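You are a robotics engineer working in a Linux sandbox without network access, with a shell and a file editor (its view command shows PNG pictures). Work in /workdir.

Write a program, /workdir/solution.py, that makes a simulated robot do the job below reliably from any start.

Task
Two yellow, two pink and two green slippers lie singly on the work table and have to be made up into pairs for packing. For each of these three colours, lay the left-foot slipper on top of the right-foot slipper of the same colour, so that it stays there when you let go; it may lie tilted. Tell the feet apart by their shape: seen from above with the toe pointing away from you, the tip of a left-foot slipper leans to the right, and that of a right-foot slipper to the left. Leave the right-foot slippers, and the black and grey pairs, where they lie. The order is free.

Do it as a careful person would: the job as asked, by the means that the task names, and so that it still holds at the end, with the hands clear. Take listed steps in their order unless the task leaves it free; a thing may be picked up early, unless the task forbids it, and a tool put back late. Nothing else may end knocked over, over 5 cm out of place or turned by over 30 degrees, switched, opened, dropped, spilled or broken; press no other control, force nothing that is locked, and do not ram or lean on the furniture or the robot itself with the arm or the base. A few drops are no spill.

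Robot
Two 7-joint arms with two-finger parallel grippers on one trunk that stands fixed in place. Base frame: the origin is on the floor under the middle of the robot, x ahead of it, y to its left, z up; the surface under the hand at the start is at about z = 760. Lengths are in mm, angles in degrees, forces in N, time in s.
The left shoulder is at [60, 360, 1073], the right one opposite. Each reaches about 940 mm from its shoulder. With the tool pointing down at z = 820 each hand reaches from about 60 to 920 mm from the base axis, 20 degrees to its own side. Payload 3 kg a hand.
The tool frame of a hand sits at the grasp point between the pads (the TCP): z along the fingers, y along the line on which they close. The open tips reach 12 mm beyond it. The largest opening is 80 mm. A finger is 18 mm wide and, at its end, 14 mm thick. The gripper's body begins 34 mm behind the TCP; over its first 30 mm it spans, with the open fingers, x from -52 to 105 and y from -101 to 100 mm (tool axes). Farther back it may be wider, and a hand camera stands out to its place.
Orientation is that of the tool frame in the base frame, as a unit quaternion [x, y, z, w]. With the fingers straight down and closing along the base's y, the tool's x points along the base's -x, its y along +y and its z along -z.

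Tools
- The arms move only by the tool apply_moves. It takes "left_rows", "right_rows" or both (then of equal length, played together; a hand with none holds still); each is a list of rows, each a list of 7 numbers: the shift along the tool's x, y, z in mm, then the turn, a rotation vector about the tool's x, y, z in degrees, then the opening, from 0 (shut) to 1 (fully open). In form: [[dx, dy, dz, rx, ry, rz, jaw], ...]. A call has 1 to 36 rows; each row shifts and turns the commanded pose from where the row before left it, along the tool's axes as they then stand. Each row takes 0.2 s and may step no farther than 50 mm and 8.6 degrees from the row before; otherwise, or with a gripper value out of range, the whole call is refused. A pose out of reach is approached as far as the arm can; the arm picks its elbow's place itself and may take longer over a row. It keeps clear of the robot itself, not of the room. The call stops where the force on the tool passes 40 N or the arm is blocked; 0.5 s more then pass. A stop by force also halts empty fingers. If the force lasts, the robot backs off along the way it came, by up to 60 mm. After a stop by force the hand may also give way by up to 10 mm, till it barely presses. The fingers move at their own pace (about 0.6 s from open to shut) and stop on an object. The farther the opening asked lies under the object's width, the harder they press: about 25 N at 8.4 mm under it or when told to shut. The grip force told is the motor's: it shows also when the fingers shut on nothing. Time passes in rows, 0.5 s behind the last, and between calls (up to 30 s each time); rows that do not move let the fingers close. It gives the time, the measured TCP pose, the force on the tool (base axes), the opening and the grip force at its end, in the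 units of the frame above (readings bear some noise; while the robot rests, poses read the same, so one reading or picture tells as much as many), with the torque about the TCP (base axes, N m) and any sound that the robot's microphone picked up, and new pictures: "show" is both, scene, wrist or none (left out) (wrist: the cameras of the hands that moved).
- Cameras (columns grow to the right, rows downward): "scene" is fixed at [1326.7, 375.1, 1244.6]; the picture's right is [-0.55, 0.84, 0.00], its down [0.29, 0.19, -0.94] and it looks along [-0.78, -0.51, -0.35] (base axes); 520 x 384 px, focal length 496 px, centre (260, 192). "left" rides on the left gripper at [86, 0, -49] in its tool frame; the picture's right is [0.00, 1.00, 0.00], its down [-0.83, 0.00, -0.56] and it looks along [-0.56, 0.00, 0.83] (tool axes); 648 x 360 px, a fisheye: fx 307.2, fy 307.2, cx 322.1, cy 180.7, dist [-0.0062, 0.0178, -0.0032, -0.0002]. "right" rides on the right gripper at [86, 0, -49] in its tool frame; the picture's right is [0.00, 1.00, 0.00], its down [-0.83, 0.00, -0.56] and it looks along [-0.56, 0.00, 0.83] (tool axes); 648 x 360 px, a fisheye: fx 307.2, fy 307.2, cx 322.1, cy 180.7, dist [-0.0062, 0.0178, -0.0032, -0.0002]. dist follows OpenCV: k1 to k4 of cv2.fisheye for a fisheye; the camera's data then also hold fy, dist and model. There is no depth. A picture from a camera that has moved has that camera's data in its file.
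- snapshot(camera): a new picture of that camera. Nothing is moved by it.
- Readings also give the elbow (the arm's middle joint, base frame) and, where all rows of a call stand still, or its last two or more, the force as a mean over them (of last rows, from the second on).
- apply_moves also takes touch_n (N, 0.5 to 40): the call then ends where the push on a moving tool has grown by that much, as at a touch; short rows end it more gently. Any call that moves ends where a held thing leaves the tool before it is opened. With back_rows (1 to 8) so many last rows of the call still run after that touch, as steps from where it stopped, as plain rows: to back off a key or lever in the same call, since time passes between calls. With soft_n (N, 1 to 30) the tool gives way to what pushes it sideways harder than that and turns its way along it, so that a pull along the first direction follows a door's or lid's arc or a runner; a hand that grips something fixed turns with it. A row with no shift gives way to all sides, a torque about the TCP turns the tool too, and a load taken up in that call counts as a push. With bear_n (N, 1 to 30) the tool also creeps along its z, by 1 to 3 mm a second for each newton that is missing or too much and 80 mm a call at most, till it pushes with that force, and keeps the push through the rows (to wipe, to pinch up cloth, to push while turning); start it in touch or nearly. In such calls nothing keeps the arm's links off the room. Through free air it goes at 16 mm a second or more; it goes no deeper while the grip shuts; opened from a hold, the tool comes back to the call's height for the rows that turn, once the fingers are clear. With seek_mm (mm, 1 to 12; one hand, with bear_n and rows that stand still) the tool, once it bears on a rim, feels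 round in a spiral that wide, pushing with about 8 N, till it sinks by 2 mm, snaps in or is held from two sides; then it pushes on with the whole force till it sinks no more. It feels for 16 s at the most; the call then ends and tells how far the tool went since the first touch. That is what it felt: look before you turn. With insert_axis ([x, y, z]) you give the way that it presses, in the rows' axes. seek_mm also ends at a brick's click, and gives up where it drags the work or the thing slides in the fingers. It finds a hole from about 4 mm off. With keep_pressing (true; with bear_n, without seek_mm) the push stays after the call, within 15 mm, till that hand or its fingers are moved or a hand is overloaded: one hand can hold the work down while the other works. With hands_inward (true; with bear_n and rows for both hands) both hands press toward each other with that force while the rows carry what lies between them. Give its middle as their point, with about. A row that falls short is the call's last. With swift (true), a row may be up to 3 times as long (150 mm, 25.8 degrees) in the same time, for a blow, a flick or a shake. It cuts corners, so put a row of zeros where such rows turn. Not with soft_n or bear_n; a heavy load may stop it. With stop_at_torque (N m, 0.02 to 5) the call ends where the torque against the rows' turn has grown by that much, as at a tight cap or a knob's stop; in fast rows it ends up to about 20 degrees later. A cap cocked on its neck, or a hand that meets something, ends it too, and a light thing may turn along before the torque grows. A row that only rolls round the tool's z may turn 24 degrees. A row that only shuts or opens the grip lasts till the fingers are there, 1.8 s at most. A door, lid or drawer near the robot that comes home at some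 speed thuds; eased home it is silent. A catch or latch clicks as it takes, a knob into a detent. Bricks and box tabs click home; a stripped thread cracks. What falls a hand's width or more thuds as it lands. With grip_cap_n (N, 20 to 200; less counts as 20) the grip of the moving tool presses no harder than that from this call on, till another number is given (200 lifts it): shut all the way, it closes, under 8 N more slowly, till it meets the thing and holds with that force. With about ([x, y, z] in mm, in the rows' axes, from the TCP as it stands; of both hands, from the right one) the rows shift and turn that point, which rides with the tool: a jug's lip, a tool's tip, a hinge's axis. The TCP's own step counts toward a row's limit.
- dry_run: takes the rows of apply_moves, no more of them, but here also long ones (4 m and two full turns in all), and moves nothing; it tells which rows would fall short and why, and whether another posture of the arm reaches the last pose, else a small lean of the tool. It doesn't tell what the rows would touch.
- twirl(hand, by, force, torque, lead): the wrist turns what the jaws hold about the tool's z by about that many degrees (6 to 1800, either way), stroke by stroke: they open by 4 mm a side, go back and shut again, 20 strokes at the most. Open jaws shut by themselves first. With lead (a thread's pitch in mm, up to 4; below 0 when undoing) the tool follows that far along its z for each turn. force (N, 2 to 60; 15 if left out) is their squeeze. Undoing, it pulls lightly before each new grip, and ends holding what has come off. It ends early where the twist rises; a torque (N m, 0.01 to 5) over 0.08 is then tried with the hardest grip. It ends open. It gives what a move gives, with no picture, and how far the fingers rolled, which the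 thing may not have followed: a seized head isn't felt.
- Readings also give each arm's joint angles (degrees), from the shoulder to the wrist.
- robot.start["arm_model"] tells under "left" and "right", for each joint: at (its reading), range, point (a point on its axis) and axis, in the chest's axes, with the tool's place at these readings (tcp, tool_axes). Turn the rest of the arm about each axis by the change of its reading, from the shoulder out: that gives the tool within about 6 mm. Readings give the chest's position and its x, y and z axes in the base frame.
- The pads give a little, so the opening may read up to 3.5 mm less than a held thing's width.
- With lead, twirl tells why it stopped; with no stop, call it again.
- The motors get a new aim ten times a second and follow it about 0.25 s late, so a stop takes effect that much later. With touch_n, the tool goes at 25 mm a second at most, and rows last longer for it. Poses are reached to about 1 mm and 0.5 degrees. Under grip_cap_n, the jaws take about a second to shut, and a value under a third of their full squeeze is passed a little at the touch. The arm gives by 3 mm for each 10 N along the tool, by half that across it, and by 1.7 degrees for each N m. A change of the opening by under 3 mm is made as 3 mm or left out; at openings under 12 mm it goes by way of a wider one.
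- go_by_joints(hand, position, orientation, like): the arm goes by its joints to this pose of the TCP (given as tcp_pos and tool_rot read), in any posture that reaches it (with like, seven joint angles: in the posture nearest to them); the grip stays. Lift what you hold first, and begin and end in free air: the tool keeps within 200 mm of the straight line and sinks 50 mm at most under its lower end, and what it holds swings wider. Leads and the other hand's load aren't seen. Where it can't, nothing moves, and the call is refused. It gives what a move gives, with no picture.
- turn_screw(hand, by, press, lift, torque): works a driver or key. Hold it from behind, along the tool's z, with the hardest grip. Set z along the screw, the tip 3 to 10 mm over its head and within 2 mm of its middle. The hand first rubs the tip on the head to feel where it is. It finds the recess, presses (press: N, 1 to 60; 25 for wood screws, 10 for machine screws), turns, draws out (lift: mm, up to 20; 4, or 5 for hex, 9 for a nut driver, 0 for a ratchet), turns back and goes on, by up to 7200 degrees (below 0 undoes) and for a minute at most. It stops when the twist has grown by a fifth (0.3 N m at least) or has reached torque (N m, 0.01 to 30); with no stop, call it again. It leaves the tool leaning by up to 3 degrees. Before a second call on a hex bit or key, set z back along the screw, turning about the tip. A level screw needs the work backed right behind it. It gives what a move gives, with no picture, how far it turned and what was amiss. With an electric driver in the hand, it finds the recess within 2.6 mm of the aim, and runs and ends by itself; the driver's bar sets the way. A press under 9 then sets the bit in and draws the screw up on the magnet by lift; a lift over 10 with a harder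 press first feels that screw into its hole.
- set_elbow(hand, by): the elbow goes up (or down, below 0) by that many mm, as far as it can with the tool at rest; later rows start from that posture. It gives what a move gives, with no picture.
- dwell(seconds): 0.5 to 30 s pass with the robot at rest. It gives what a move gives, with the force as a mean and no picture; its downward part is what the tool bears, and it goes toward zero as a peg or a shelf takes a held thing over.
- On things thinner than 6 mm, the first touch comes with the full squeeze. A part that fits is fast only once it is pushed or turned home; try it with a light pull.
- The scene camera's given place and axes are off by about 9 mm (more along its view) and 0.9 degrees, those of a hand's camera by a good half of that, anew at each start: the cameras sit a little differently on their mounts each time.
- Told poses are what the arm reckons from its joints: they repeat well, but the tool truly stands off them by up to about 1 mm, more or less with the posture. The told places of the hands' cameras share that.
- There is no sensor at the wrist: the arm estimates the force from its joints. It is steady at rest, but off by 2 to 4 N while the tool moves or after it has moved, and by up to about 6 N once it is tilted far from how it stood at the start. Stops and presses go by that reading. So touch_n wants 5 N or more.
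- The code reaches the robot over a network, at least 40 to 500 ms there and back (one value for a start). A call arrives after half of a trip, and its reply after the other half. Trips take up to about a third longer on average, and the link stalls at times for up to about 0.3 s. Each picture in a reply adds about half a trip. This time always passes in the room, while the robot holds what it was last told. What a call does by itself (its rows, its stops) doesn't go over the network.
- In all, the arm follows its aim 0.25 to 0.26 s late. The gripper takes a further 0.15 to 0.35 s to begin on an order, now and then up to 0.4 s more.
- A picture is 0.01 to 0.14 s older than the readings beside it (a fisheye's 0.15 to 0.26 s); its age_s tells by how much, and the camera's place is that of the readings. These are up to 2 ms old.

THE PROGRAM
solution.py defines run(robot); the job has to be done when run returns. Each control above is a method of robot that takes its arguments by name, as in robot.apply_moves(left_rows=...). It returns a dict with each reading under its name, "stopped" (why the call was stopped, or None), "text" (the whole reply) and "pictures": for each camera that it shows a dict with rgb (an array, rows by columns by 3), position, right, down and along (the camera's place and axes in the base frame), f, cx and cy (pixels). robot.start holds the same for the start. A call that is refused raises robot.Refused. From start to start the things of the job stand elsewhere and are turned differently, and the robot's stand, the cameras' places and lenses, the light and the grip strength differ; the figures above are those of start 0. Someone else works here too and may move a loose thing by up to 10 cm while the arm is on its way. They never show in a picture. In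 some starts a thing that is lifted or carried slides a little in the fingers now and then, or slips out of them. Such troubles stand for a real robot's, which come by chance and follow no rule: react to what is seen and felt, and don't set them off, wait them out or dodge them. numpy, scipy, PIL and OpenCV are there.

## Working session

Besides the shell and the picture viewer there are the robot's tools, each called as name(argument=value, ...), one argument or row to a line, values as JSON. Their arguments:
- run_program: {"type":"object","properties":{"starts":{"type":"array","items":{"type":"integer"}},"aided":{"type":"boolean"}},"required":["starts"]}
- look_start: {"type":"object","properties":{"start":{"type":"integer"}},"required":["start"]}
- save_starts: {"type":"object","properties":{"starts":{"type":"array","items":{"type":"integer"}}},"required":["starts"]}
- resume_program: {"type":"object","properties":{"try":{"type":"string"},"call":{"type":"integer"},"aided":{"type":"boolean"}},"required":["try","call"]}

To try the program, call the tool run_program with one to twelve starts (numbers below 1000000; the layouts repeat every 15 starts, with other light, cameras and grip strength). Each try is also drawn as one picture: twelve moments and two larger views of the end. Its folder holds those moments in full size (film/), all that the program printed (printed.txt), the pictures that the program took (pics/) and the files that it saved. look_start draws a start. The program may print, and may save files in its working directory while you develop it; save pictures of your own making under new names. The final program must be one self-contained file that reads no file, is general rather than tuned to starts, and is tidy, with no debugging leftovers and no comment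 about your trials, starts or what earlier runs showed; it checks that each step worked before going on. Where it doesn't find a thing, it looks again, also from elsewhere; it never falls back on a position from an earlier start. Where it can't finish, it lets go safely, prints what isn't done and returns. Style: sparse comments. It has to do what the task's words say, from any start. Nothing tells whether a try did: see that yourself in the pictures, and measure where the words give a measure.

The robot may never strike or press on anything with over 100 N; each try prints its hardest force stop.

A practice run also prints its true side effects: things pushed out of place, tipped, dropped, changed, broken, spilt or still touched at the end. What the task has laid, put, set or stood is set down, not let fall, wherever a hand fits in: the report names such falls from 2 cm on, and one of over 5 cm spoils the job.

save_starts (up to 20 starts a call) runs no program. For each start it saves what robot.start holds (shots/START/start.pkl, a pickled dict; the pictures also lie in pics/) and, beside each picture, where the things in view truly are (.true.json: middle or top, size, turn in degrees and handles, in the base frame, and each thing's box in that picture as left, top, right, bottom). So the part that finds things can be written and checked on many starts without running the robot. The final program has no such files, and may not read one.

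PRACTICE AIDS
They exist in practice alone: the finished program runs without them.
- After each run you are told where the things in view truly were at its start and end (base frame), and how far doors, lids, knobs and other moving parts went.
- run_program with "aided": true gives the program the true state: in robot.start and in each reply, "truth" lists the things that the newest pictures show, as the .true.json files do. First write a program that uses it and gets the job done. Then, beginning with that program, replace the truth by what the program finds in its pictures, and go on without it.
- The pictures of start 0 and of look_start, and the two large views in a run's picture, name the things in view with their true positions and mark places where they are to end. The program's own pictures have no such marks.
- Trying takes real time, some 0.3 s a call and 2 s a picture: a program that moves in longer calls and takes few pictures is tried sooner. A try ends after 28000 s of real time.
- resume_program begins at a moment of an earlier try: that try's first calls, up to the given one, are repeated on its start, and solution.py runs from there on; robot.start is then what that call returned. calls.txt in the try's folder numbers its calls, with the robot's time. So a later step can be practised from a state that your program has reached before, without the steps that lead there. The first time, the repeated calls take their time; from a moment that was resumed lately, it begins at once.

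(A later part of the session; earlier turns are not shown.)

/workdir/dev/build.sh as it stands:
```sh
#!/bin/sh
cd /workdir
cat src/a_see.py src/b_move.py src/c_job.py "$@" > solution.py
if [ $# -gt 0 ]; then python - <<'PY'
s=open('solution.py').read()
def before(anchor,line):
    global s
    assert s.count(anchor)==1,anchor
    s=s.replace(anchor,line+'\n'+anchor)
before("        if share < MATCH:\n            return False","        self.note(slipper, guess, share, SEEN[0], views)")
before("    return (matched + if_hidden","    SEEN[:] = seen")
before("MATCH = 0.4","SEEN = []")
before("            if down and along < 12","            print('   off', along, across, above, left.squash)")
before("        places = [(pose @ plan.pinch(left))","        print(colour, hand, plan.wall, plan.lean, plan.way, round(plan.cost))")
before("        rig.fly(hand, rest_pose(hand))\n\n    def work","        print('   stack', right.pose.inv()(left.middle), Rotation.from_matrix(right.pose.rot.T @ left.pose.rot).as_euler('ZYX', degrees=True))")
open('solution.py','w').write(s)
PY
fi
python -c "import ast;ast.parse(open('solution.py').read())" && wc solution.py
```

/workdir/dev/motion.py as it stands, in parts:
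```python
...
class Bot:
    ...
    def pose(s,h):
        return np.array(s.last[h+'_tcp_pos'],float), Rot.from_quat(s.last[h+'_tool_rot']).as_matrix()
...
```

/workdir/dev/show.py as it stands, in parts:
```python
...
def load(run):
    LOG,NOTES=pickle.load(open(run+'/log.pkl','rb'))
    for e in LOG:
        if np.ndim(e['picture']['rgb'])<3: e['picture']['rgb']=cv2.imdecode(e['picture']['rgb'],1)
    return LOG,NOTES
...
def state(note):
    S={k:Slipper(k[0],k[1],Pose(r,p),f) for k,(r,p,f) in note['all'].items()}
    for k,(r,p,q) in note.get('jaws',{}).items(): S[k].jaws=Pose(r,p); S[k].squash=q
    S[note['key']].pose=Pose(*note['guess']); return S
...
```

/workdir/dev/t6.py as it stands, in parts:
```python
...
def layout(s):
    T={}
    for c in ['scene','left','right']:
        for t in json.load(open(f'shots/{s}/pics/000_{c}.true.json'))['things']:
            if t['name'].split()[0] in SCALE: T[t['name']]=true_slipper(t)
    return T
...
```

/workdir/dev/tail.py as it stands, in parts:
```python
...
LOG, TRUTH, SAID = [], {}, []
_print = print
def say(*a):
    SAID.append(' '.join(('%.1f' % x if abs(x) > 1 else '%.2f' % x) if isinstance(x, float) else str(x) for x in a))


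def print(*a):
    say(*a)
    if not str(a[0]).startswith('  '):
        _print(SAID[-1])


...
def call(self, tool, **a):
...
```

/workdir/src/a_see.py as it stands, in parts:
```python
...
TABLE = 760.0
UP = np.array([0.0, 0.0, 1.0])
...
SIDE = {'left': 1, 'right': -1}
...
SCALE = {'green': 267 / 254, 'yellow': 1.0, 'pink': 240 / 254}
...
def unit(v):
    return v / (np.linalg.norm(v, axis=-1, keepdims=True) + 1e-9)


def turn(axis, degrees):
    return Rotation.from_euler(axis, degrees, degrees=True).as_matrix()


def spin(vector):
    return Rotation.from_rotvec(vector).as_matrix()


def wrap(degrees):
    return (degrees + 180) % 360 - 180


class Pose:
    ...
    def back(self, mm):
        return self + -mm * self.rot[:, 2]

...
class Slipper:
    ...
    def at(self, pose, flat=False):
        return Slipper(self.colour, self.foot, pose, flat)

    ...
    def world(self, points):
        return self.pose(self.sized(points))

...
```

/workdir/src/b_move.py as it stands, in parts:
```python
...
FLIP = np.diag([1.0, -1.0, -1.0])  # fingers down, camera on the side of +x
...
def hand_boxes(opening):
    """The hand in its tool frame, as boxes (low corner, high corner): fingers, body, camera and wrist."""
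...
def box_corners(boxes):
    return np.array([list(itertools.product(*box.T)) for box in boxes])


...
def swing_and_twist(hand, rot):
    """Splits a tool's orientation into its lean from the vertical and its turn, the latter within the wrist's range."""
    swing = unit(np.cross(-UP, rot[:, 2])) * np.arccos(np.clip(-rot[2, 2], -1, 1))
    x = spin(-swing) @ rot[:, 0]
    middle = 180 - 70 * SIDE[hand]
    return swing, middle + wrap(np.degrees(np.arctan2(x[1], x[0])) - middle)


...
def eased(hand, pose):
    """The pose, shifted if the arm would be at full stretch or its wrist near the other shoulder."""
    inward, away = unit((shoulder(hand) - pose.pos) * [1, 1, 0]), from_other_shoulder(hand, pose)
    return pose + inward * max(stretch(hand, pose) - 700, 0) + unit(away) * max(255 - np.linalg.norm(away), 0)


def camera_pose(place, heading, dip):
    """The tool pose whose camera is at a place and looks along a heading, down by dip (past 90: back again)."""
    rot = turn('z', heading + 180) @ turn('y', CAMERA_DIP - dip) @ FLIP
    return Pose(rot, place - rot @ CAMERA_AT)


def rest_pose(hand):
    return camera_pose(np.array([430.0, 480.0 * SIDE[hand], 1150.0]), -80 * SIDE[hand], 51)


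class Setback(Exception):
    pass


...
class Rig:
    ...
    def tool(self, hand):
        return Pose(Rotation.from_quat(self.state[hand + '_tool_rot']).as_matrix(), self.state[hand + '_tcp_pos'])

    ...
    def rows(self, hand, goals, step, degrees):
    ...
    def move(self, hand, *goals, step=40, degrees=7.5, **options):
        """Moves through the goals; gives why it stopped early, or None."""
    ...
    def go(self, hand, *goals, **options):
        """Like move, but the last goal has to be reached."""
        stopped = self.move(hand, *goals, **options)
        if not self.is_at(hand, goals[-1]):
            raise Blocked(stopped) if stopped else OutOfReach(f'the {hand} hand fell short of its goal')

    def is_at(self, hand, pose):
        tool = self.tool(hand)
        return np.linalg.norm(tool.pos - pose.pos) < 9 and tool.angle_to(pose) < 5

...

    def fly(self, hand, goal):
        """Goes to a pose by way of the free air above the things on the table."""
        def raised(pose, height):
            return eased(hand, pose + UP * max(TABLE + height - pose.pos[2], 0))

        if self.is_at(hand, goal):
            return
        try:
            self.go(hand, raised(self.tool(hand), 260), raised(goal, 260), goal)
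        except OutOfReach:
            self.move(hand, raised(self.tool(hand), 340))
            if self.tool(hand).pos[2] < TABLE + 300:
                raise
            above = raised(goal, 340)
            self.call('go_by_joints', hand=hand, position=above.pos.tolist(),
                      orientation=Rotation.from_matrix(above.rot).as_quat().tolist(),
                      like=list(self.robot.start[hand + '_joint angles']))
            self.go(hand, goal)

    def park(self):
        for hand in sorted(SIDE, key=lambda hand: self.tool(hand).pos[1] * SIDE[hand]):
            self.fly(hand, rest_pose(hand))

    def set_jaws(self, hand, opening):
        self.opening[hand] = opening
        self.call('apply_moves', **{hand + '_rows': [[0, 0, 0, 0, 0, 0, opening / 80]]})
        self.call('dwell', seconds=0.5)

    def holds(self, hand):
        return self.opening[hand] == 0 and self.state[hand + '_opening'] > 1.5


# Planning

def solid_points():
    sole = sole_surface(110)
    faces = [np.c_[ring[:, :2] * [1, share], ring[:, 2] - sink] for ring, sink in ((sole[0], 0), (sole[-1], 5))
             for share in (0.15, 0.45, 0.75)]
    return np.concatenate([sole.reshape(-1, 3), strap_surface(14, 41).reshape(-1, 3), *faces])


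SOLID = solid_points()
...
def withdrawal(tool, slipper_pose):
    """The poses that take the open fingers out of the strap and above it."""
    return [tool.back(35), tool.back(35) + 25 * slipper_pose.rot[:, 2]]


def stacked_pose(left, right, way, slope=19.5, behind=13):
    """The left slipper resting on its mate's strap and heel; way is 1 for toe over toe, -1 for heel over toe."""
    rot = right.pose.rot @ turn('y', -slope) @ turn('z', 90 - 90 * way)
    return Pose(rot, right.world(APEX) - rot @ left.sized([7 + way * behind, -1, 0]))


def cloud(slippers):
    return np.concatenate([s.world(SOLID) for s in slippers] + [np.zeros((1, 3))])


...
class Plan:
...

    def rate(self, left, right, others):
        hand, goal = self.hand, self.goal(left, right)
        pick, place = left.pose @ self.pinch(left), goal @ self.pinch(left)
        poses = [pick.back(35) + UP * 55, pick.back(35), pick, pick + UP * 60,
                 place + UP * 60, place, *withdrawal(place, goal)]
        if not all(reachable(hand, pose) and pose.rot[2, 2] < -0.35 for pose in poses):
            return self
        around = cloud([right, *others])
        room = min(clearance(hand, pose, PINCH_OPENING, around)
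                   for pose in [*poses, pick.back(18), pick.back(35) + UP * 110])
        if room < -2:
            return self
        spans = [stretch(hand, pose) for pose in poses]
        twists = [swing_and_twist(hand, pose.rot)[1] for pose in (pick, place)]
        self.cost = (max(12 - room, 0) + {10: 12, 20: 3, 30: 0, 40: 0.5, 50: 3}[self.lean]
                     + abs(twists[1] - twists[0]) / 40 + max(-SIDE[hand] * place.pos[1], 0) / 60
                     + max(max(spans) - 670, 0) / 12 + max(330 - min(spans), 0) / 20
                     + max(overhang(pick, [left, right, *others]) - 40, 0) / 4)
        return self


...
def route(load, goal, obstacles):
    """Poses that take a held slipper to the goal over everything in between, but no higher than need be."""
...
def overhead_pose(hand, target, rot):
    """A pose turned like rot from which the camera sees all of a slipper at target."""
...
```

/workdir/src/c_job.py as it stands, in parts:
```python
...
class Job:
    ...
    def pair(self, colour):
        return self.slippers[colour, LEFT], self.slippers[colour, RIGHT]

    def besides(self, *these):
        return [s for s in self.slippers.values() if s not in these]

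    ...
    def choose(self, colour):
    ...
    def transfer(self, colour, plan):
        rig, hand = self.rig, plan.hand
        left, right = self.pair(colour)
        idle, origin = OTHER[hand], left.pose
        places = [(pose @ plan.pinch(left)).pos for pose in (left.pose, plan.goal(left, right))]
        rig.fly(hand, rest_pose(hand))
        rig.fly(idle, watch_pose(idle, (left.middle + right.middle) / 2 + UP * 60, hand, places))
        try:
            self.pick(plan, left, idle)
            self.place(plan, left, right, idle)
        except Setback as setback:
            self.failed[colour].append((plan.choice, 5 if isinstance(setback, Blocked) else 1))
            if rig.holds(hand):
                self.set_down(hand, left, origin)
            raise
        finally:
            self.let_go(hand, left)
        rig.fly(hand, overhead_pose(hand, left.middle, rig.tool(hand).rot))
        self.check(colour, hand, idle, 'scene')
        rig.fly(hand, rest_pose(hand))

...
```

resume_program(
  try="024_start113",
  call=185,
)

```text
start 113: the program ran to its end; ended at 291 s after 7 calls; force stops 0; side effects: none; picture: runs/025_start113/film.png
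truly, at the start (base frame, mm): yellow left-foot slipper middle [427.0, -151.0, 798.0], turned -89.0 degrees; yellow right-foot slipper middle [384.0, -253.0, 798.0], turned -93.0 degrees; pink left-foot slipper middle [369.0, 104.0, 796.0], turned -92.0 degrees; pink right-foot slipper middle [364.0, -22.0, 796.0], turned -92.0 degrees; green left-foot slipper middle [754.0, -70.0, 800.0], turned -96.0 degrees; green right-foot slipper middle [698.0, -209.0, 800.0], turned -92.0 degrees; loop tie middle [403.0, -443.0, 776.0]; loop tie middle [404.0, -454.0, 782.0]; loop tie middle [406.0, -447.0, 778.0]; loop tie middle [404.0, -455.0, 783.0]; loop tie middle [399.0, -460.0, 783.0]; loop tie middle [398.0, -464.0, 783.0]; loop tie middle [398.0, -466.0, 783.0]; loop tie middle [397.0, -470.0, 782.0]; loop tie middle [394.0, -474.0, 782.0]; clear plastic bag middle [411.0, -478.0, 777.0]
truly, at the end (base frame, mm): yellow left-foot slipper middle [363.0, -246.0, 864.0], turned -91.0 degrees; yellow right-foot slipper middle [385.0, -254.0, 798.0], turned -93.0 degrees; pink left-foot slipper middle [343.0, -17.0, 858.0], turned -94.0 degrees; pink right-foot slipper middle [365.0, -22.0, 796.0], turned -92.0 degrees; green left-foot slipper middle [674.0, -203.0, 869.0], turned -96.0 degrees; green right-foot slipper middle [698.0, -209.0, 800.0], turned -92.0 degrees; hang tag middle [282.0, 212.0, 764.0], turned -101.0 degrees; hang tag middle [292.0, 216.0, 766.0], turned -44.0 degrees; hang tag middle [270.0, 216.0, 767.0], turned -12.0 degrees; hang tag middle [273.0, 223.0, 770.0], turned 174.0 degrees; hang tag middle [267.0, 225.0, 773.0], turned -64.0 degrees; hang tag middle [284.0, 231.0, 774.0], turned -7.0 degrees; hang tag middle [267.0, 228.0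, 771.0], turned 43.0 degrees; hang tag middle [258.0, 224.0, 765.0], turned -138.0 degrees; hang tag middle [272.0, 236.0, 778.0], turned 180.0 degrees; hang tag middle [288.0, 242.0, 775.0], turned -60.0 degrees
.0003, -0.0006], [-0.0003, 1.0, -0.0004], [0.0006, -0.0004, -1.0]]}, 'right': {'at': [5.67, -19.05, 4.51, 140.48, 1.72, 58.52, 9.04], 'range': [[-164.0, 164.0], [-99.0, 99.0], [-164.0, 164.0], [6.0, 174.0], [-164.0, 164.0], [-33.0, 179.0], [-209.0, 119.
left [ 366.5  347.8 1126.1] [-86.8, 572.0, 1273.0]
start [317.4 -50.9 902.7] [ 0.7 -0.2 -0.7] stretch 273 [163.7, 54.2, -81.5, 163.0, 17.2, 13.9, -107.4] [-170.1, -207.9, 1248.0]
up60 right hand would fall short: row 1, 2, 3, 4, 5 (row 1: joint 1 at its end (1 is at the shoulder); short by 11.0 mm and 0.0 degrees; another posture of the arm reaches the last pose)
up140 right hand would fall short: row 1, 2, 3, 4, 5, 6, 7, 8, 9, 10 (row 1: joint 1 at its end (1 is at the shoulder); short by 12.0 mm and 0.0 degrees; another posture of the arm reaches the last pose)
up140 fwd40 right hand would fall short: row 1, 2, 3, 4, 5, 6, 7, 8, 9, 10 (row 1: joint 1 at its end (1 is at the shoulder); short by 11.0 mm and 0.0 degrees; another posture of the arm reaches the last pose)
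up140 right40 right hand would fall short: row 1, 2, 3, 4, 5, 6, 7, 8, 9, 10 (row 1: joint 1 at its end (1 is at the shoulder); short by 13.0 mm and 0.0 degrees; another posture of the arm reaches the last pose)
up140 left40 right hand would fall short: row 1, 2, 3, 4, 5, 6, 7, 8, 9, 10 (row 1: joint 1 at its end (1 is at the shoulder); short by 12.0 mm and 0.0 degrees; another posture of the arm reaches the last pose)
up140 straighten right hand would fall short: row 1, 2, 3, 4, 5, 6, 7, 8, 9, 10 (row 1: joint 1 at its end (1 is at the shoulder); short by 12.0 mm and 4.0 degrees; another posture of the arm reaches the last pose)
t: 291.4
left_tcp_pos: [366.5, 347.8, 1126.1]
left_tool_rot: [0.696, 0.697, -0.12, 0.124]
left_wrist_force: [-0.4, -0.1, 0.0]
left_torque: [0.02, -0.1, 0.06]
left_opening: 26.2
left_finger_force: 0.0
left_joint angles: [43.2, -62.8, -40.4, 151.7, -17.1, 77.0, -67.6]
left_elbow: [-86.8, 572.0, 1273.0]
right_tcp_pos: [317.1, -50.9, 904.2]
right_tool_rot: [0.906, -0.043, 0.414, 0.07]
right_wrist_force: [-1.6, 1.3, -0.4]
right_torque: [-0.06, 0.07, -0.03]
right_opening: 26.2
right_finger_force: 0.1
right_joint angles: [163.7, 51.7, -84.0, 163.3, 7.8, 13.5, -101.0]
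right_elbow: [-160.1, -210.1, 1261.8]
right hand out of reach, approached as far as the arm can: row 1 (row 1: joint 1 at its end (1 
after [317.1 -50.9 904.2] [ 0.7 -0.2 -0.7] stretch 272 [163.7, 51.7, -84.0, 163.3, 7.8, 13.5, -101.0] [-160.1, -210.1, 1261.8]
```

```bash
cd /workdir && cat > dev/t14.py <<'EOF'
import sys,pickle,numpy as np
np.set_printoptions(precision=0,suppress=True,linewidth=200)
RG=np.array([[-164.0, 164.0], [-99.0, 99.0], [-164.0, 164.0], [6.0, 174.0], [-164.0, 164.0], [-33.0, 179.0], [-209.0, 119.]])
full=sys.argv[1]=='-v'
for run in sys.argv[1+full:]:
    LOG,_=pickle.load(open(run+'/log.pkl','rb'))
    out=[]
    for h in ('left','right'):
        J=np.array([e['state'][h+'_joint angles'] for e in LOG])
        m=np.minimum(J-RG[:,0],RG[:,1]-J).min(0)
        out.append('%s %s end %s'%(h[0],m,J[-1][:3]))
        if full and h=='right':
            last=None
            for i,(e,j) in enumerate(zip(LOG,J)):
                if last is None or np.abs(j-last).max()>8: print(i,round(e['t']),j,np.array(e['state'][h+'_tcp_pos']),np.array(e['state'][h+'_elbow'])); last=j
    print(run[-8:],' | '.join(out))
EOF
python dev/t14.py -v runs/024_start113; python dev/t14.py runs/019* runs/023* runs/024*; python - <<'EOF'
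import pickle,glob
s=pickle.load(open(sorted(glob.glob('/workdir/shots/0/start.pkl'))[0],'rb'))
print(s['arm_model'])
EOF
```

```text
0 12 [ 14. -32. -18. 143.  -5.  67. -80.] [ 446. -391. 1109.] [ -33. -410. 1382.]
2 25 [  42.  -34.   -8.  152.  -22.   46. -132.] [ 416. -150. 1095.] [ -12. -441. 1381.]
3 29 [  32.   10.  -16.  118.  -33.   16. -133.] [ 705. -149. 1076.] [ 186. -307. 1369.]
4 35 [ 13. -32. -18. 143.  -5.  67. -80.] [ 446. -391. 1109.] [ -33. -408. 1382.]
7 50 [  33.   20.   -9.  108.  -30.   26. -126.] [ 710.  -68. 1032.] [ 221. -270. 1342.]
9 57 [  34.   36.  -14.  102.  -34.   23. -124.] [ 739. -110.  890.] [ 281. -238. 1280.]
13 85 [ 12. -32. -16. 143.  -4.  67. -81.] [ 446. -392. 1108.] [ -32. -403. 1383.]
15 98 [  40.  -34.   -7.  152.  -20.   46. -133.] [ 416. -151. 1095.] [ -15. -436. 1382.]
16 102 [  30.   10.  -13.  118.  -35.   16. -132.] [ 706. -150. 1078.] [ 187. -310. 1370.]
17 108 [ 10. -32. -15. 143.  -3.  67. -82.] [ 446. -392. 1108.] [ -32. -398. 1384.]
20 120 [  33.   24.  -11.  105.   -8.   18. -161.] [ 742.  -74. 1031.] [ 237. -264. 1330.]
22 127 [  42.   44.  -28.  100.  -24.    3. -140.] [ 779. -107.  888.] [ 289. -205. 1247.]
29 154 [  78.   64.  -67.  134.   -6.  -30. -122.] [ 679. -247.  898.] [ 198.  -85. 1182.]
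35 169 [ 135.   10. -119.  132.   -8.   20. -153.] [ 634. -202. 1099.] [ 100. -298. 1391.]
38 185 [ 113.   35. -147.  140.   34.   86. -138.] [ 405. -476. 1104.] [  54. -228. 1372.]
56 246 [ 157.   64.  -96.  133.   48.   46. -146.] [ 326.  104. 1031.] [-165. -174. 1220.]
58 253 [ 143.   61.  -76.  135.   51.   36. -147.] [357.  68. 887.] [-120. -124. 1209.]
60 258 [ 138.   63.  -67.  133.   55.   31. -147.] [356.  68. 831.] [-109. -105. 1187.]
65 278 [ 155.   63.  -71.  158.   50.   14. -134.] [347. -56. 884.] [-175. -166. 1192.]
start113 l [ 74.  36. 112.  22. 117.  46.  57.] end [ 43. -63. -40.] | r [  7.  32.  17.  16. 109.   3.  48.] end [151.  62. -66.]
_start65 l [123.  65. 140.  22. 129.  48.  74.] end [  6. -31. -11.] | r [117.  51. 134.  18.  62.  44.  73.] end [ 18. -33. -22.]
_start66 l [ 93.  53. 118.  15.  48.  41.  61.] end [ 36. -39. -36.] | r [101.  54.  68.   2. 112.  16.  32.] end [-28. -32.  18.]
_start67 l [127.  32. 105.  21.  72.  49.  63.] end [-14. -31.   7.] | r [109.  33. 113.  21.  71.  39.  29.] end [  4. -31.  -9.]
_start68 l [110.  50. 138.  22. 110.  49.  75.] end [  8. -31. -13.] | r [34. 37. 62. 20. 75.  4. 75.] end [ 57. -53. -51.]
_start69 l [ 87.  55. 119.  23.  55.  37.  62.] end [ 36. -39. -37.] | r [127.  48. 132.  21. 113.  23.  41.] end [-30. -33.  20.]
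_start71 l [ 98.  58. 137.  20.  55.  43.  72.] end [ 23. -34. -26.] | r [132.  48. 138.  21. 117.  49.  24.] end [-27. -32.  18.]
_start82 l [124.  31. 108.  21.  77.  49.  63.] end [-14. -30.   6.] | r [113.  26. 133.  21.  77.  33.  18.] end [ 18. -33. -22.]
_start83 l [122.  53. 122.  21. 102.  50.  68.] end [ -6. -30.  -0.] | r [ 88.  47. 111.  21.  34.  39.  55.] end [ 43. -42. -42.]
start100 l [120.  61. 139.  22. 128.  49.  75.] end [  8. -31. -13.] | r [63. 33. 46. 12. 48. 25. 11.] end [-54. -41.  40.]
start101 l [105.  56. 139.  19.  52.  45.  75.] end [ 10. -32. -15.] | r [123.  48. 142.  21. 117.  44.  24.] end [-23. -32.  14.]
_start90 l [112.  62. 134.  22.  85.  49.  76.] end [ 14. -32. -18.] | r [100.  23.  95.  22.  73.  18.  58.] end [ 28. -35. -30.]
_start91 l [104.  31. 120.  22. 111.  37.  74.] end [ 18. -33. -22.] | r [95. 39. 36.  6. 57. 33. 41.] end [-46. -37.  34.]
_start92 l [114.  46. 139.  19. 103.  48.  72.] end [  2. -30.  -8.] | r [ 91.  47. 108.  22.  37.  38.  59.] end [ 41. -41. -41.]
_start93 l [119.  65. 136.  16.  56.  47.  75.] end [ 16. -33. -20.] | r [ 27.  26.  20.   6. 103.   6.   8.] end [-136.   43.  137.]
_start94 l [117.  58. 132.  22.  78.  49.  75.] end [ 14. -32. -19.] | r [124.  49. 121.  21.  80.  49.  61.] end [ 10. -32. -15.]
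_start95 l [126.  65. 142.  21. 127.  49.  72.] end [  4. -31. -10.] | r [117.  52. 132.  18.  61.  44.  74.] end [ 19. -33. -23.]
_start96 l [121.  65. 136.  14.  51.  45.  74.] end [ 14. -32. -18.] | r [ 71.  55.  38.   2. 105.   5.  32.] end [-47. -38.  34.]
_start97 l [129.  31.  95.  21.  70.  49.  61.] end [-20. -31.  12.] | r [114.  34. 113.  21.  71.  43.  30.] end [  4. -31.  -9.]
_start98 l [100.  47. 137.  22. 117.  48.  72.] end [ 21. -34. -24.] | r [34. 37. 62. 20. 75.  2. 75.] end [ 56. -52. -50.]
_start99 l [111.  54. 128.  20.  51.  48.  70.] end [  0. -30.  -6.] | r [115.  22.  99.  22. 102.   2.  40.] end [-48. -37.  35.]
start102 l [115.  62. 133.  22.  95.  49.  75.] end [  9. -32. -14.] | r [108.  42. 122.  22.  63.  29.  62.] end [ 26. -35. -29.]
start103 l [113.  65. 128.  22.  79.  49.  75.] end [ 15. -32. -19.] | r [112.  43. 129.  22.  83.  41.  72.] end [ 23. -34. -26.]
start104 l [117.  55. 128.  21.  78.  49.  69.] end [ -4. -31.  -3.] | r [107.  36. 100.  21.  57.  27.  44.] end [  4. -31. -10.]
start105 l [110.  62. 133.  22.  87.  49.  75.] end [ 15. -32. -20.] | r [106.  44. 118.  22.  70.  28.  63.] end [ 30. -36. -32.]
start106 l [102.  31. 119.  22. 120.  36.  72.] end [ 22. -34. -26.] | r [88. 43. 30.  6. 54. 31. 33.] end [-30. -32.  20.]
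start107 l [102.  49. 101.   3.  48.  40.  67.] end [  9. -31. -14.] | r [100.  40. 111.  22.  35.  40.  67.] end [ 30. -36. -32.]
start108 l [25. 53. 48. 18. 54. 39. 59.] end [ 47. -45. -45.] | r [ 27.  41.  21.   6. 105.   5.  13.] end [-137.   42.  138.]
start109 l [121.  59. 134.  22.  79.  49.  75.] end [ 10. -31. -15.] | r [122.  47. 122.  22.  79.  49.  65.] end [ 11. -32. -16.]
start110 l [121.  65. 137.  22. 128.  48.  75.] end [  8. -31. -13.] | r [111.  51. 127.  18.  61.  42.  71.] end [ 24. -34. -27.]
start111 l [124.  65. 125.  13.  51.  46.  75.] end [  8. -31. -13.] | r [ 74.  57.  42.   2. 114.   4.  33.] end [-30. -32.  20.]
start112 l [124.  32. 112.  21.  74.  49.  66.] end [-10. -31.   3.] | r [106.  31. 122.  22.  73.  39.  30.] end [ 10. -32. -15.]
start113 l [ 74.  36. 112.  22. 117.  46.  57.] end [ 43. -63. -40.] | r [  7.  32.  17.  16. 109.   3.  48.] end [151.  62. -66.]
{'left': {'at': [8.27, -16.11, 7.9, 129.82, 2.4, 66.14, 14.89], 'range': [[-164.0, 164.0], [-99.0, 99.0], [-164.0, 164.0], [6.0, 174.0], [-164.0, 164.0], [-33.0, 179.0], [-209.0, 119.0]], 'point': [[60.0, 360.0, 0.0], [60.0, 360.0, 0.0], [-26.8, 372.6, 303.6], [49.3, 350.1, 326.3], [420.0, 247.9, 246.5], [420.0, 247.9, 246.5], [505.1, 225.2, 139.5]], 'axis': [[0.0, 0.0, -1.0], [0.1438, 0.9896, 0.0], [0.2746, -0.0399, -0.9607], [0.2732, 0.9612, 0.0382], [-0.884, 0.2352, 0.4041], [0.257, 0.9664, -0.0002], [-0.0003, 0.0003, 1.0]], 'slides': [False, False, False, False, False, False, False], 'tcp': [505.1, 225.2, 39.5], 'tool_axes': [[-1.0, 0.0001, -0.0003], [0.0001, 1.0, -0.0003], [0.0003, -0.0003, -1.0]]}, 'right': {'at': [4.2, -14.93, 3.82, 129.75, 1.07, 65.17, 7.44], 'range': [[-164.0, 164.0], [-99.0, 99.0], [-164.0, 164.0], [6.0, 174.0], [-164.0, 164.0], [-33.0, 179.0], [-209.0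, 119.0]], 'point': [[60.0, -360.0, 0.0], [60.0, -360.0, 0.0], [-21.2, -366.0, 305.3], [57.7, -354.7, 326.5], [437.4, -303.5, 240.0], [437.4, -303.5, 240.0], [524.6, -292.2, 133.0]], 'axis': [[0.0, 0.0, 1.0], [-0.0733, 0.9973, 0.0], [-0.2569, -0.0189, 0.9662], [-0.1373, 0.9904, -0.0172], [0.8998, 0.1174, -0.4203], [-0.1295, 0.9916, -0.0002], [-0.0003, -0.0003, -1.0]], 'slides': [False, False, False, False, False, False, False], 'tcp': [524.6, -292.2, 33.0], 'tool_axes': [[-1.0, -0.0001, 0.0003], [-0.0001, 1.0, -0.0003], [-0.0003, -0.0003, -1.0]]}}
```

```bash
cd /workdir && cat > dev/exp_stuck.py <<'EOF'


def run(robot):
    rig = Rig(robot)
    hand = 'right'
    rig.opening[hand] = 26
    def show(tag):
        t = rig.tool(hand)
        _print(tag, 't %.0f' % rig.state['t'], t.pos, np.round(rig.state[hand + '_joint angles']), np.round(rig.state[hand + '_elbow']), rig.state['text'].split('right_elbow')[-1].split('\n', 1)[-1][:260])
    t = rig.tool(hand)
    def dry():
        r = robot.dry_run(right_rows=rig.rows(hand, [t + UP * 200], 50, 7.5))
        _print('   dry', list(r), r.get('stopped'), r['text'][:300])
    for by in (100, -60, -60):
        try:
            rig.call('set_elbow', hand=hand, by=by)
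        except Setback as e:
            _print(e)
        show('elbow %d' % by)
        dry()
    rig.move(hand, t + UP * 200)
    show('up')
    rig.move(hand, rest_pose(hand))
    show('rest')
    p = rest_pose(hand)
    try:
        rig.call('go_by_joints', hand=hand, position=p.pos.tolist(), orientation=Rotation.from_matrix(p.rot).as_quat().tolist(), like=[5, -19, 4, 140, 2, 58, 9])
    except Setback as e:
        _print(e)
    show('joints')
    dry()
EOF
dev/build.sh dev/tail.py dev/exp_stuck.py; grep -h -A12 '"spray' shots/*/pics/*scene.true.json 2>/dev/null | tr -d ' \n' | cut -c1-400; python - <<'EOF'
import json,glob,collections,numpy as np
D=collections.defaultdict(list)
for f in glob.glob('/workdir/shots/*/pics/*.true.json'):
    j=json.load(open(f))
    for t in (j if isinstance(j,list) else j.get('things',[])):
        D[t['name']].append(t.get('centre') or t.get('top'))
print()
for k,v in D.items():
    v=np.array([x for x in v if x]); 
    if len(v): print(k,len(v),v.min(0),v.max(0))
EOF
```

```text
 1206  6436 53877 solution.py

yellow left-foot slipper 165 [ 427. -215.  798.] [530.  -5. 798.]
yellow right-foot slipper 165 [ 384. -337.  798.] [ 499. -113.  798.]
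pink left-foot slipper 165 [369.  44. 796.] [489. 239. 796.]
pink right-foot slipper 165 [364. -82. 796.] [476. 114. 796.]
green left-foot slipper 165 [ 704. -149.  800.] [811. 126. 800.]
green right-foot slipper 165 [ 698. -324.  800.] [884. -46. 801.]
black right-foot slipper 102 [601.  98. 801.] [726. 340. 801.]
hang tag 306 [307. 157. 764.] [400. 349. 779.]
black left-foot slipper 81 [587. 210. 832.] [726. 450. 832.]
loop tie 1035 [ 384. -531.  760.] [ 717. -298.  783.]
grey right-foot slipper 27 [743. 150. 800.] [779. 338. 800.]
grey left-foot slipper 30 [748. 172. 829.] [824. 445. 829.]
tie bundle 15 [ 387. -506.  772.] [ 536. -368.  772.]
beige tray 18 [370. 303. 767.] [441. 389. 767.]
clear plastic bag 36 [ 401. -523.  777.] [ 539. -362.  777.]
```

resume_program(
  try="024_start113",
  call=185,
)

```text
start 113: the program ran to its end; ended at 299 s after 10 calls; force stops 1, the hardest at 40 N; side effects: pink left does not stay where it was left; picture: runs/026_start113/film.png
truly, at the start (base frame, mm): yellow left-foot slipper middle [427.0, -151.0, 798.0], turned -89.0 degrees; yellow right-foot slipper middle [384.0, -253.0, 798.0], turned -93.0 degrees; pink left-foot slipper middle [369.0, 104.0, 796.0], turned -92.0 degrees; pink right-foot slipper middle [364.0, -22.0, 796.0], turned -92.0 degrees; green left-foot slipper middle [754.0, -70.0, 800.0], turned -96.0 degrees; green right-foot slipper middle [698.0, -209.0, 800.0], turned -92.0 degrees; loop tie middle [403.0, -443.0, 776.0]; loop tie middle [404.0, -454.0, 782.0]; loop tie middle [406.0, -447.0, 778.0]; loop tie middle [404.0, -455.0, 783.0]; loop tie middle [399.0, -460.0, 783.0]; loop tie middle [398.0, -464.0, 783.0]; loop tie middle [398.0, -466.0, 783.0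]; loop tie middle [397.0, -470.0, 782.0]; loop tie middle [394.0, -474.0, 782.0]; clear plastic bag middle [411.0, -478.0, 777.0]
truly, at the end (base frame, mm): yellow left-foot slipper middle [363.0, -246.0, 864.0], turned -91.0 degrees; yellow right-foot slipper middle [385.0, -254.0, 798.0], turned -93.0 degrees; pink left-foot slipper middle [343.0, -17.0, 856.0], turned -93.0 degrees; pink right-foot slipper middle [365.0, -22.0, 795.0], turned -92.0 degrees; green left-foot slipper middle [674.0, -203.0, 869.0], turned -96.0 degrees; green right-foot slipper middle [698.0, -209.0, 800.0], turned -92.0 degrees; hang tag middle [282.0, 212.0, 764.0], turned -101.0 degrees; hang tag middle [292.0, 216.0, 766.0], turned -44.0 degrees; hang tag middle [270.0, 216.0, 767.0], turned -12.0 degrees; hang tag middle [273.0, 223.0, 770.0], turned 174.0 degrees; hang tag middle [267.0, 225.0, 773.0], turned -64.0 degrees; hang tag middle [284.0, 231.0, 774.0], turned -7.0 degrees; hang tag middle [267.0, 228.0, 771.0], turned 43.0 degrees; hang tag middle [272.0, 236.0, 778.0], turned 180.0 degrees; hang tag middle [288.0, 242.0, 775.0], turned -60.0 degrees; hang tag middle [282.0, 242.0, 778.0], turned -115.0 degrees
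uld fall short', 'pictures'] None right hand would fall short: row 1, 2, 3, 4 (row 1: joint 1 at its end (1 is at the shoulder); short by 45.0 mm and 0.0 degrees; another posture of the arm reaches the last pose)
elbow -60 t 293 [316.9 -51.2 902.8] [163.  45. -90. 163. -18.  14. -83.] [-130. -215. 1295.] chest position: [0.1, -0.0, 1073.0]
chest axes: [[1.0, 0.0, 0.0001], [0.0, 1.0, 0.0], [-0.0001, 0.0, 1.0]]
   dry ['stopped', 'text', 'right hand would fall short', 'pictures'] None right hand would fall short: row 1, 2, 3, 4 (row 1: joint 1 at its end (1 is at the shoulder); short by 45.0 mm and 0.0 degrees; another posture of the arm reaches the last pose)
elbow -60 t 295 [316.7 -51.1 902.4] [ 164.   52.  -83.  163.   10.   13. -102.] [-162. -209. 1259.] right hand out of reach, approached as far as the arm can: row 1
chest position: [0.1, -0.0, 1073.0]
chest axes: [[1.0, 0.0, 0.0001], [0.0, 1.0, 0.0], [-0.0001, 0.0, 1.0]]
   dry ['stopped', 'text', 'right hand would fall short', 'pictures'] None right hand would fall short: row 1, 2, 3, 4, 5 (row 1: joint 1 at its end (1 is at the shoulder); short by 38.0 mm and 0.0 degrees; another posture of the arm reaches the last pose)
up t 296 [317.3 -50.7 905.4] [164.  48. -88. 163.  -5.  14. -92.] [-146. -214. 1280.] right hand out of reach, approached as far as the arm can: row 1 (row 1: joint 1 at its end (1 is at the shoulder); short by 31.0 mm and 0.0 degrees)
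right joints allow a turn about the tool's z of: [220.0, -150.0]
chest position: [0.2, -0.0, 1073.0]
chest axe
rest t 298 [321.1 -58.1 908.3] [164.  41. -95. 164. -29.  14. -75.] [-111. -225. 1316.] right hand out of reach, approached as far as the arm can: row 1 (row 1: joint 1 at its end (1 is at the shoulder); short by 19.0 mm and 5.0 degrees)
right joints allow a turn about the tool's z of: [200.0, -140.0]
chest position: [0.3, -0.0, 1073.0]
chest axe
joints t 299 [324.5 -63.8 897.8] [161.  38. -94. 162. -28.  16. -75.] [ -93. -219. 1324.] chest position: [0.2, 0.1, 1073.0]
chest axes: [[1.0, 0.0, 0.0], [0.0, 1.0, -0.0001], [0.0, 0.0001, 1.0]]
stops so far: 1, the hardest at 40 N
stopped (right hand): the force on the tool passed its limit at 40 N (the readings are from after the stop); the comm
   dry ['stopped', 'text', 'right hand would fall short', 'pictures'] None right hand would fall short: row 1, 2, 3, 4, 5 (row 1: joint 1 at its end (1 is at the shoulder); short by 29.0 mm and 1.0 degrees; another posture of the arm reaches the last pose)
```

```bash
cd /workdir && cat > dev/t15.py <<'EOF'
import sys; sys.path.insert(0,'dev')
from lib import *
exec(open('src/b_move.py').read())
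import glob
M=pickle.load(open('shots/0/start.pkl','rb'))['arm_model']
def fk(h,q):
    m=M[h]; T=Pose(np.eye(3),[0,0,1073]); P=[]
    for a,p,ax,x in zip(m['at'],m['point'],m['axis'],q):
        R=spin(np.radians(x-a)*unit(np.array(ax))); P.append(T(p)); T=T@Pose(R,np.array(p)-R@p)
    return T@Pose(np.array(m['tool_axes']).T,m['tcp']),P
for run in sorted(glob.glob('runs/02[34]*')):
    LOG,_=pickle.load(open(run+'/log.pkl','rb'))
    for h in SIDE:
        nom=np.array([10,-32,-15,143,-4,67,-81.]); 
        if h=='left': nom=np.array([e['state'][h+'_joint angles'] for e in LOG][4])
        for i in ([38] if run.endswith('113') else [-1]):
            q=np.array(LOG[i]['state'][h+'_joint angles'])
            if np.abs(q-nom).max()>40:
                path=[fk(h,q+s*(nom-q)) for s in np.linspace(0,1,21)]
                B=np.concatenate([t(box_corners(hand_boxes(26))).reshape(-1,3) for t,_ in path]); T=np.array([t.pos for t,_ in path])
                print(run[-8:],h,q.round(),'tcp',T.min(0).round(),T.max(0).round(),'hand',B.min(0).round(),B.max(0).round())
EOF
python dev/t15.py; grep -n "" runs/024_start113/calls.txt | sed -n 98,112p; cat dev/t11.py
```

```text
start100 right [ -54.  -41.   40.  142.   31.   75. -112.] tcp [ 433. -396. 1106.] [ 445. -388. 1142.] hand [ 320. -509. 1094.] [ 550. -330. 1409.]
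_start91 right [ -46.  -37.   34.  142.   26.   73. -107.] tcp [ 437. -396. 1108.] [ 445. -391. 1134.] hand [ 326. -509. 1095.] [ 551. -332. 1399.]
_start93 right [-136.   43.  137.  142.  -24.   72.  -64.] tcp [ 401. -420.  892.] [ 449. -356. 1113.] hand [ 335. -514.  862.] [ 599. -293. 1377.]
_start96 right [ -47.  -38.   34.  142.   27.   73. -107.] tcp [ 436. -395. 1108.] [ 445. -390. 1135.] hand [ 324. -508. 1095.] [ 550. -331. 1401.]
_start98 right [ 56. -52. -50. 141. -34.  78. -55.] tcp [ 436. -397. 1109.] [ 446. -392. 1136.] hand [ 324. -509. 1096.] [ 551. -334. 1402.]
_start99 right [ -48.  -37.   35.  142.   26.   73. -107.] tcp [ 436. -396. 1109.] [ 445. -390. 1135.] hand [ 325. -509. 1096.] [ 550. -331. 1401.]
start108 right [-137.   42.  138.  142.  -24.   71.  -64.] tcp [ 400. -420.  891.] [ 447. -355. 1113.] hand [ 333. -515.  862.] [ 598. -294. 1377.]
start113 left [ 78.   7. -14. 121. -43.  45. -86.] tcp [ 383. -151. 1032.] [ 516.  390. 1120.] hand [ 188. -255. 1017.] [ 603.  504. 1392.]
start113 right [ 113.   35. -147.  140.   34.   86. -138.] tcp [ 381. -484.  923.] [ 445. -394. 1113.] hand [ 301. -637.  888.] [ 580. -336. 1377.]
98:98 168.0 s apply_moves
99:99 169.1 s dwell
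100:100 169.3 s snapshot
101:101 169.6 s snapshot
102:102 169.9 s snapshot
103:103 174.0 s apply_moves
104:104 177.4 s apply_moves
105:105 179.1 s apply_moves
106:106 183.7 s apply_moves
107:107 184.9 s dwell
108:108 185.1 s snapshot
109:109 185.3 s snapshot
110:110 187.6 s apply_moves
111:111 191.3 s apply_moves
112:112 192.4 s dwell
import sys; sys.path.insert(0,'dev')
from t6 import *
exec(open('src/c_job.py').read())
import multiprocessing as mp
def job(s):
    rng=np.random.default_rng(s); out=f'{s:2d} '
    J=Job.__new__(Job); T=layout(s)
    J.slippers={(x.colour,x.foot):x for x in T.values()}; J.homes={x.colour:x.pose for x in T.values() if x.foot==1}; J.failed={c:[] for c in SCALE}
    for c in SCALE:
        L,R=J.pair(c); home=L.pose; out+=' | '+c[0]; n=0
        while n<10:
            a,r=rng.uniform(0,6.28),rng.uniform(30,100)
            L.pose=home+np.array([np.cos(a),np.sin(a),0])*r
            from scipy.spatial import cKDTree
            if cKDTree(cloud(J.besides(L))[:,:2]).query(L.world(SOLID)[:,:2])[0].min()<3 or L.pose.pos[0]<330: continue
            n+=1; tag=' '
            for k in range(4):
                p=J.choose(c)
                if p and p.way: tag+=f'{p.cost:.0f}'; break
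                if p: tag+='T'; L.pose=p.spot
                else:
                    try: h,pr,sh=best_drag(L,J.besides(L),home.pos-[20,0,0]); L.pose=L.pose+sh*0.87; tag+='D'
                    except Setback: tag+='X%s'%L.pose.pos[:2].round(); break
            out+=tag
        L.pose=stacked_pose(L,R,1 if abs(wrap(L.heading-R.heading))<90 else -1)
    return out
if __name__=='__main__':
    for o in mp.Pool(2).imap(job,range(15)): print(o,flush=True)
```

```bash
cd /workdir && cat > dev/exp_stuck.py <<'EOF'


def run(robot):
    rig = Rig(robot)
    hand = 'right'
    rig.opening[hand] = 26
    def show(tag):
        t = rig.tool(hand)
        _print(tag, 't %.0f' % rig.state['t'], t.pos, np.round(rig.state[hand + '_joint angles']), np.round(rig.state[hand + '_elbow']), rig.state.get('stopped'))
    def joints(p):
        try:
            rig.call('go_by_joints', hand=hand, position=p.pos.tolist(), orientation=Rotation.from_matrix(p.rot).as_quat().tolist(), like=[5, -19, 4, 140, 2, 58, 9])
        except Setback as e:
            _print(e)
        show('joints')
    show('start')
    joints(rest_pose(hand))
    p = Pose(turn('z', -100) @ turn('z', 180) @ FLIP, [610, -330, 1100])
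    p = Pose(turn('z', swing_and_twist(hand, rest_pose(hand).rot)[1]) @ FLIP, [610, -330, 1100])
    rig.move(hand, p)
    show('neutral')
    rig.call('set_elbow', hand=hand, by=200)
    show('elbow')
    joints(p)
    rig.move(hand, rest_pose(hand))
    show('rest')
EOF
dev/build.sh dev/tail.py dev/exp_stuck.py
```

```text
 1201  6418 53750 solution.py
```

resume_program(
  try="024_start113",
  call=104,
)

```text
start 113: the program ran to its end; ended at 190 s after 5 calls; force stops 0; side effects: none; picture: runs/027_start113/film.png
truly, at the start (base frame, mm): yellow left-foot slipper middle [427.0, -151.0, 798.0], turned -89.0 degrees; yellow right-foot slipper middle [384.0, -253.0, 798.0], turned -93.0 degrees; pink left-foot slipper middle [369.0, 104.0, 796.0], turned -92.0 degrees; pink right-foot slipper middle [364.0, -22.0, 796.0], turned -92.0 degrees; green left-foot slipper middle [754.0, -70.0, 800.0], turned -96.0 degrees; green right-foot slipper middle [698.0, -209.0, 800.0], turned -92.0 degrees; loop tie middle [403.0, -443.0, 776.0]; loop tie middle [404.0, -454.0, 782.0]; loop tie middle [406.0, -447.0, 778.0]; loop tie middle [404.0, -455.0, 783.0]; loop tie middle [399.0, -460.0, 783.0]; loop tie middle [398.0, -464.0, 783.0]; loop tie middle [398.0, -466.0, 783.0]; loop tie middle [397.0, -470.0, 782.0]; loop tie middle [394.0, -474.0, 782.0]; clear plastic bag middle [411.0, -478.0, 777.0]
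truly, at the end (base frame, mm): yellow left-foot slipper middle [427.0, -151.0, 798.0], turned -89.0 degrees; yellow right-foot slipper middle [384.0, -253.0, 798.0], turned -93.0 degrees; pink left-foot slipper middle [369.0, 104.0, 796.0], turned -92.0 degrees; pink right-foot slipper middle [364.0, -22.0, 796.0], turned -92.0 degrees; green left-foot slipper middle [674.0, -203.0, 869.0], turned -96.0 degrees; green right-foot slipper middle [698.0, -209.0, 800.0], turned -92.0 degrees; loop tie middle [404.0, -455.0, 783.0]; loop tie middle [404.0, -454.0, 782.0]; loop tie middle [399.0, -460.0, 783.0]; loop tie middle [398.0, -464.0, 783.0]; loop tie middle [398.0, -466.0, 783.0]; loop tie middle [406.0, -447.0, 778.0]; loop tie middle [397.0, -470.0, 782.0]; loop tie middle [403.0, -443.0, 776.0]; loop tie middle [394.0, -474.0, 782.0]; clear plastic bag middle [411.0, -478.0, 777.0]
start t 177 [ 445.9 -391.1 1109.4] [ 127.   40. -141.  141.   29.   75. -110.] [   9. -208. 1358.] None
joints t 182 [ 445.1 -392.  1109. ] [ 62. -58. -54. 140. -40.  82. -49.] [   6. -607. 1280.] None
neutral t 184 [ 610.2 -328.8 1100.7] [100. -35. -83. 113. -36.  76. -51.] [ 170. -516. 1338.] None
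elbow t 185 [ 610.5 -329.3 1099.7] [ 92. -11. -85. 115. -12.  66. -68.] [ 144. -410. 1385.] None
joints t 188 [ 610.2 -329.9 1100. ] [ 24.  -1. -21. 115.  -0.  66. -77.] [ 139. -357. 1390.] None
rest t 190 [ 445.4 -391.8 1108. ] [ 18. -33. -22. 143.  -7.  67. -78.] [ -33. -422. 1380.] None
```

```bash
cd /workdir && python - <<'EOF'
b=open('src/b_move.py').read()
old=b[b.index("    def fly(self, hand, goal):"):b.index("    def set_jaws")]
new='''    def fly(self, hand, goal):
        """Goes to a pose by way of the free air above the things on the table."""
        if self.is_at(hand, goal):
            return
        try:
            self.go(hand, raised(hand, self.tool(hand)), raised(hand, goal), goal)
        except OutOfReach:
            self.move(hand, raised(hand, self.tool(hand), 340))
            if self.tool(hand).pos[2] < TABLE + 290:
                raise
            self.unwind(hand, raised(hand, goal, 340))
            self.go(hand, goal)

    def unwind(self, hand, goal):
        """Goes to a pose by the joints, into the posture that is most like the first one."""
        self.call('go_by_joints', hand=hand, position=goal.pos.tolist(),
                  orientation=Rotation.from_matrix(goal.rot).as_quat().tolist(),
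                  like=list(self.robot.start[hand + '_joint angles']))

    def rest(self, hand):
        self.fly(hand, rest_pose(hand))
        if abs(self.state[hand + '_joint angles'][0]) > 40:
            self.fly(hand, neutral_pose(hand))
            with contextlib.suppress(Setback):
                self.call('set_elbow', hand=hand, by=200)
                self.unwind(hand, neutral_pose(hand))
            self.fly(hand, rest_pose(hand))

    def park(self):
        for hand in sorted(SIDE, key=lambda hand: self.tool(hand).pos[1] * SIDE[hand]):
            self.rest(hand)

    def can_follow(self, hand, goals):
        """Whether the arm's joints would take it through all the goals from where it stands."""
        try:
            reply = self.robot.dry_run(**{hand + '_rows': self.rows(hand, goals, 400, 45)[:36]})
        except self.robot.Refused:
            return False
        return 'would fall short' not in reply['text']

'''
b=b.replace(old,new)
b=b.replace('''def camera_pose(place''','''def raised(hand, pose, height=260):
    return eased(hand, pose + UP * max(TABLE + height - pose.pos[2], 0))


def camera_pose(place''')
b=b.replace('''class Setback(Exception)''','''def neutral_pose(hand):
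    """A pose with the upper arm upright, where the shoulder's joints can turn against each other freely."""
    return Pose(turn('z', 180 - 80 * SIDE[hand]) @ FLIP, [610, 330 * SIDE[hand], 1100])


class Setback(Exception)''')
b=b.replace('''    def rate(self, left, right, others):''','''    def course(self, left, right, others):
        """The poses that the hand goes through, up to where it is clear of the table again."""
        hand, pinch, goal = self.hand, self.pinch(left), self.goal(left, right)
        pick, lifted = left.pose @ pinch, left.at(left.pose + UP * 50)
        carried = [lifted.pose, *route(lifted, goal + UP * 16, [right, *others]), goal]
        away = withdrawal(goal @ pinch, goal)
        return [overhead_pose(hand, left.middle, pick.rot), raised(hand, pick.back(35)), pick.back(35), pick,
                *(pose @ pinch for pose in carried), *away, raised(hand, away[-1], 340)]

    def rate(self, left, right, others):''')
open('src/b_move.py','w').write(b)
c=open('src/c_job.py').read()
c=c.replace("rig.fly(hand, rest_pose(hand))","rig.rest(hand)")
open('src/c_job.py','w').write(c)
s=open('dev/build.sh').read()
s=s.replace('"        rig.fly(hand, rest_pose(hand))\\n\\n    def work"','"        rig.rest(hand)\\n\\n    def work"')
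open('dev/build.sh','w').write(s)
EOF
cat dev/t6.py | head -20
cat > dev/t16.py <<'EOF'
# writes dev/exp_dry.py: courses of the best plans for displaced slippers, to be dry-run on the robot
import sys; sys.path.insert(0,'dev')
from t6 import *
exec(open('src/c_job.py').read())
import multiprocessing as mp
def job(s):
    rng=np.random.default_rng(s); out=[]
    J=Job.__new__(Job); T=layout(s)
    J.slippers={(x.colour,x.foot):x for x in T.values()}; J.homes={x.colour:x.pose for x in T.values() if x.foot==1}; J.failed={c:[] for c in SCALE}
    for c in SCALE:
        L,R=J.pair(c); home=L.pose; n=0
        while n<9:
            a,r=rng.uniform(0,6.28),rng.uniform(30,100)*(n>0)
            L.pose=home+np.array([np.cos(a),np.sin(a),0])*r
            if n and (cKDTree(cloud(J.besides(L))[:,:2]).query(L.world(SOLID)[:,:2])[0].min()<3 or L.pose.pos[0]<330): continue
            p=J.choose(c)
            if p: out.append(((s,c[0],n,*p.choice,round(p.cost)),[np.r_[Rotation.from_matrix(g.rot).as_rotvec(),g.pos].round(3).tolist() for g in p.course(L,R,J.besides(L,R))]))
            n+=1
        L.pose=stacked_pose(L,R,1 if abs(wrap(L.heading-R.heading))<90 else -1)
    return out
if __name__=='__main__':
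    C=sum(mp.Pool(2).map(job,range(15)),[])
    open('dev/exp_dry.py','w').write('''
CASES = %r
def run(robot):
    rig = Rig(robot)
    rig.park()
    for tag, course in CASES:
        goals = [Pose(spin(g[:3]), g[3:]) for g in course]
        rows = rig.rows(tag[3], goals, 400, 45)
        ends = [len(rig.rows(tag[3], goals[:k + 1], 400, 45)) for k in range(len(goals))]
        try:
            text = robot.dry_run(**{tag[3] + '_rows': rows[:36]})['text']
        except robot.Refused as e:
            text = 'REFUSED %%s' %% e
        say(tag, ends, text)
    open('said.txt', 'w').write('\\n'.join(SAID))
'''%(C,))
EOF
time python dev/t16.py && dev/build.sh dev/tail.py dev/exp_dry.py
```

```text
import sys; sys.path.insert(0,'dev')
from lib import *
exec(open('src/b_move.py').read())
def layout(s):
    T={}
    for c in ['scene','left','right']:
        for t in json.load(open(f'shots/{s}/pics/000_{c}.true.json'))['things']:
            if t['name'].split()[0] in SCALE: T[t['name']]=true_slipper(t)
    return T
if __name__=='__main__':
  ims=[]
  for s in range(15):
    T=layout(s)
    im=np.full((420,400,3),255,np.uint8)
    P=lambda p:np.c_[(350-p[:,1])*0.5,(1050-p[:,0])*0.5].astype(np.int32)
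    for n,t in T.items():
        col={'g':(0,160,0),'y':(0,190,220),'p':(180,100,255)}[n[0]]
        cv2.polylines(im,[P(t.world(MESH[120:180]))],True,col,2 if t.foot==LEFT else 1)
        cv2.polylines(im,[P(t.world(MESH[300:325])),P(t.world(MESH[-25:]))],False,col,1)
    cv2.putText(im,str(s),(5,20),0,0.7,(0,0,0)); ims.append(im)
  1225  38668 313245 solution.py
real	0m56.163s
user	1m42.916s
sys	0m0.163s
```

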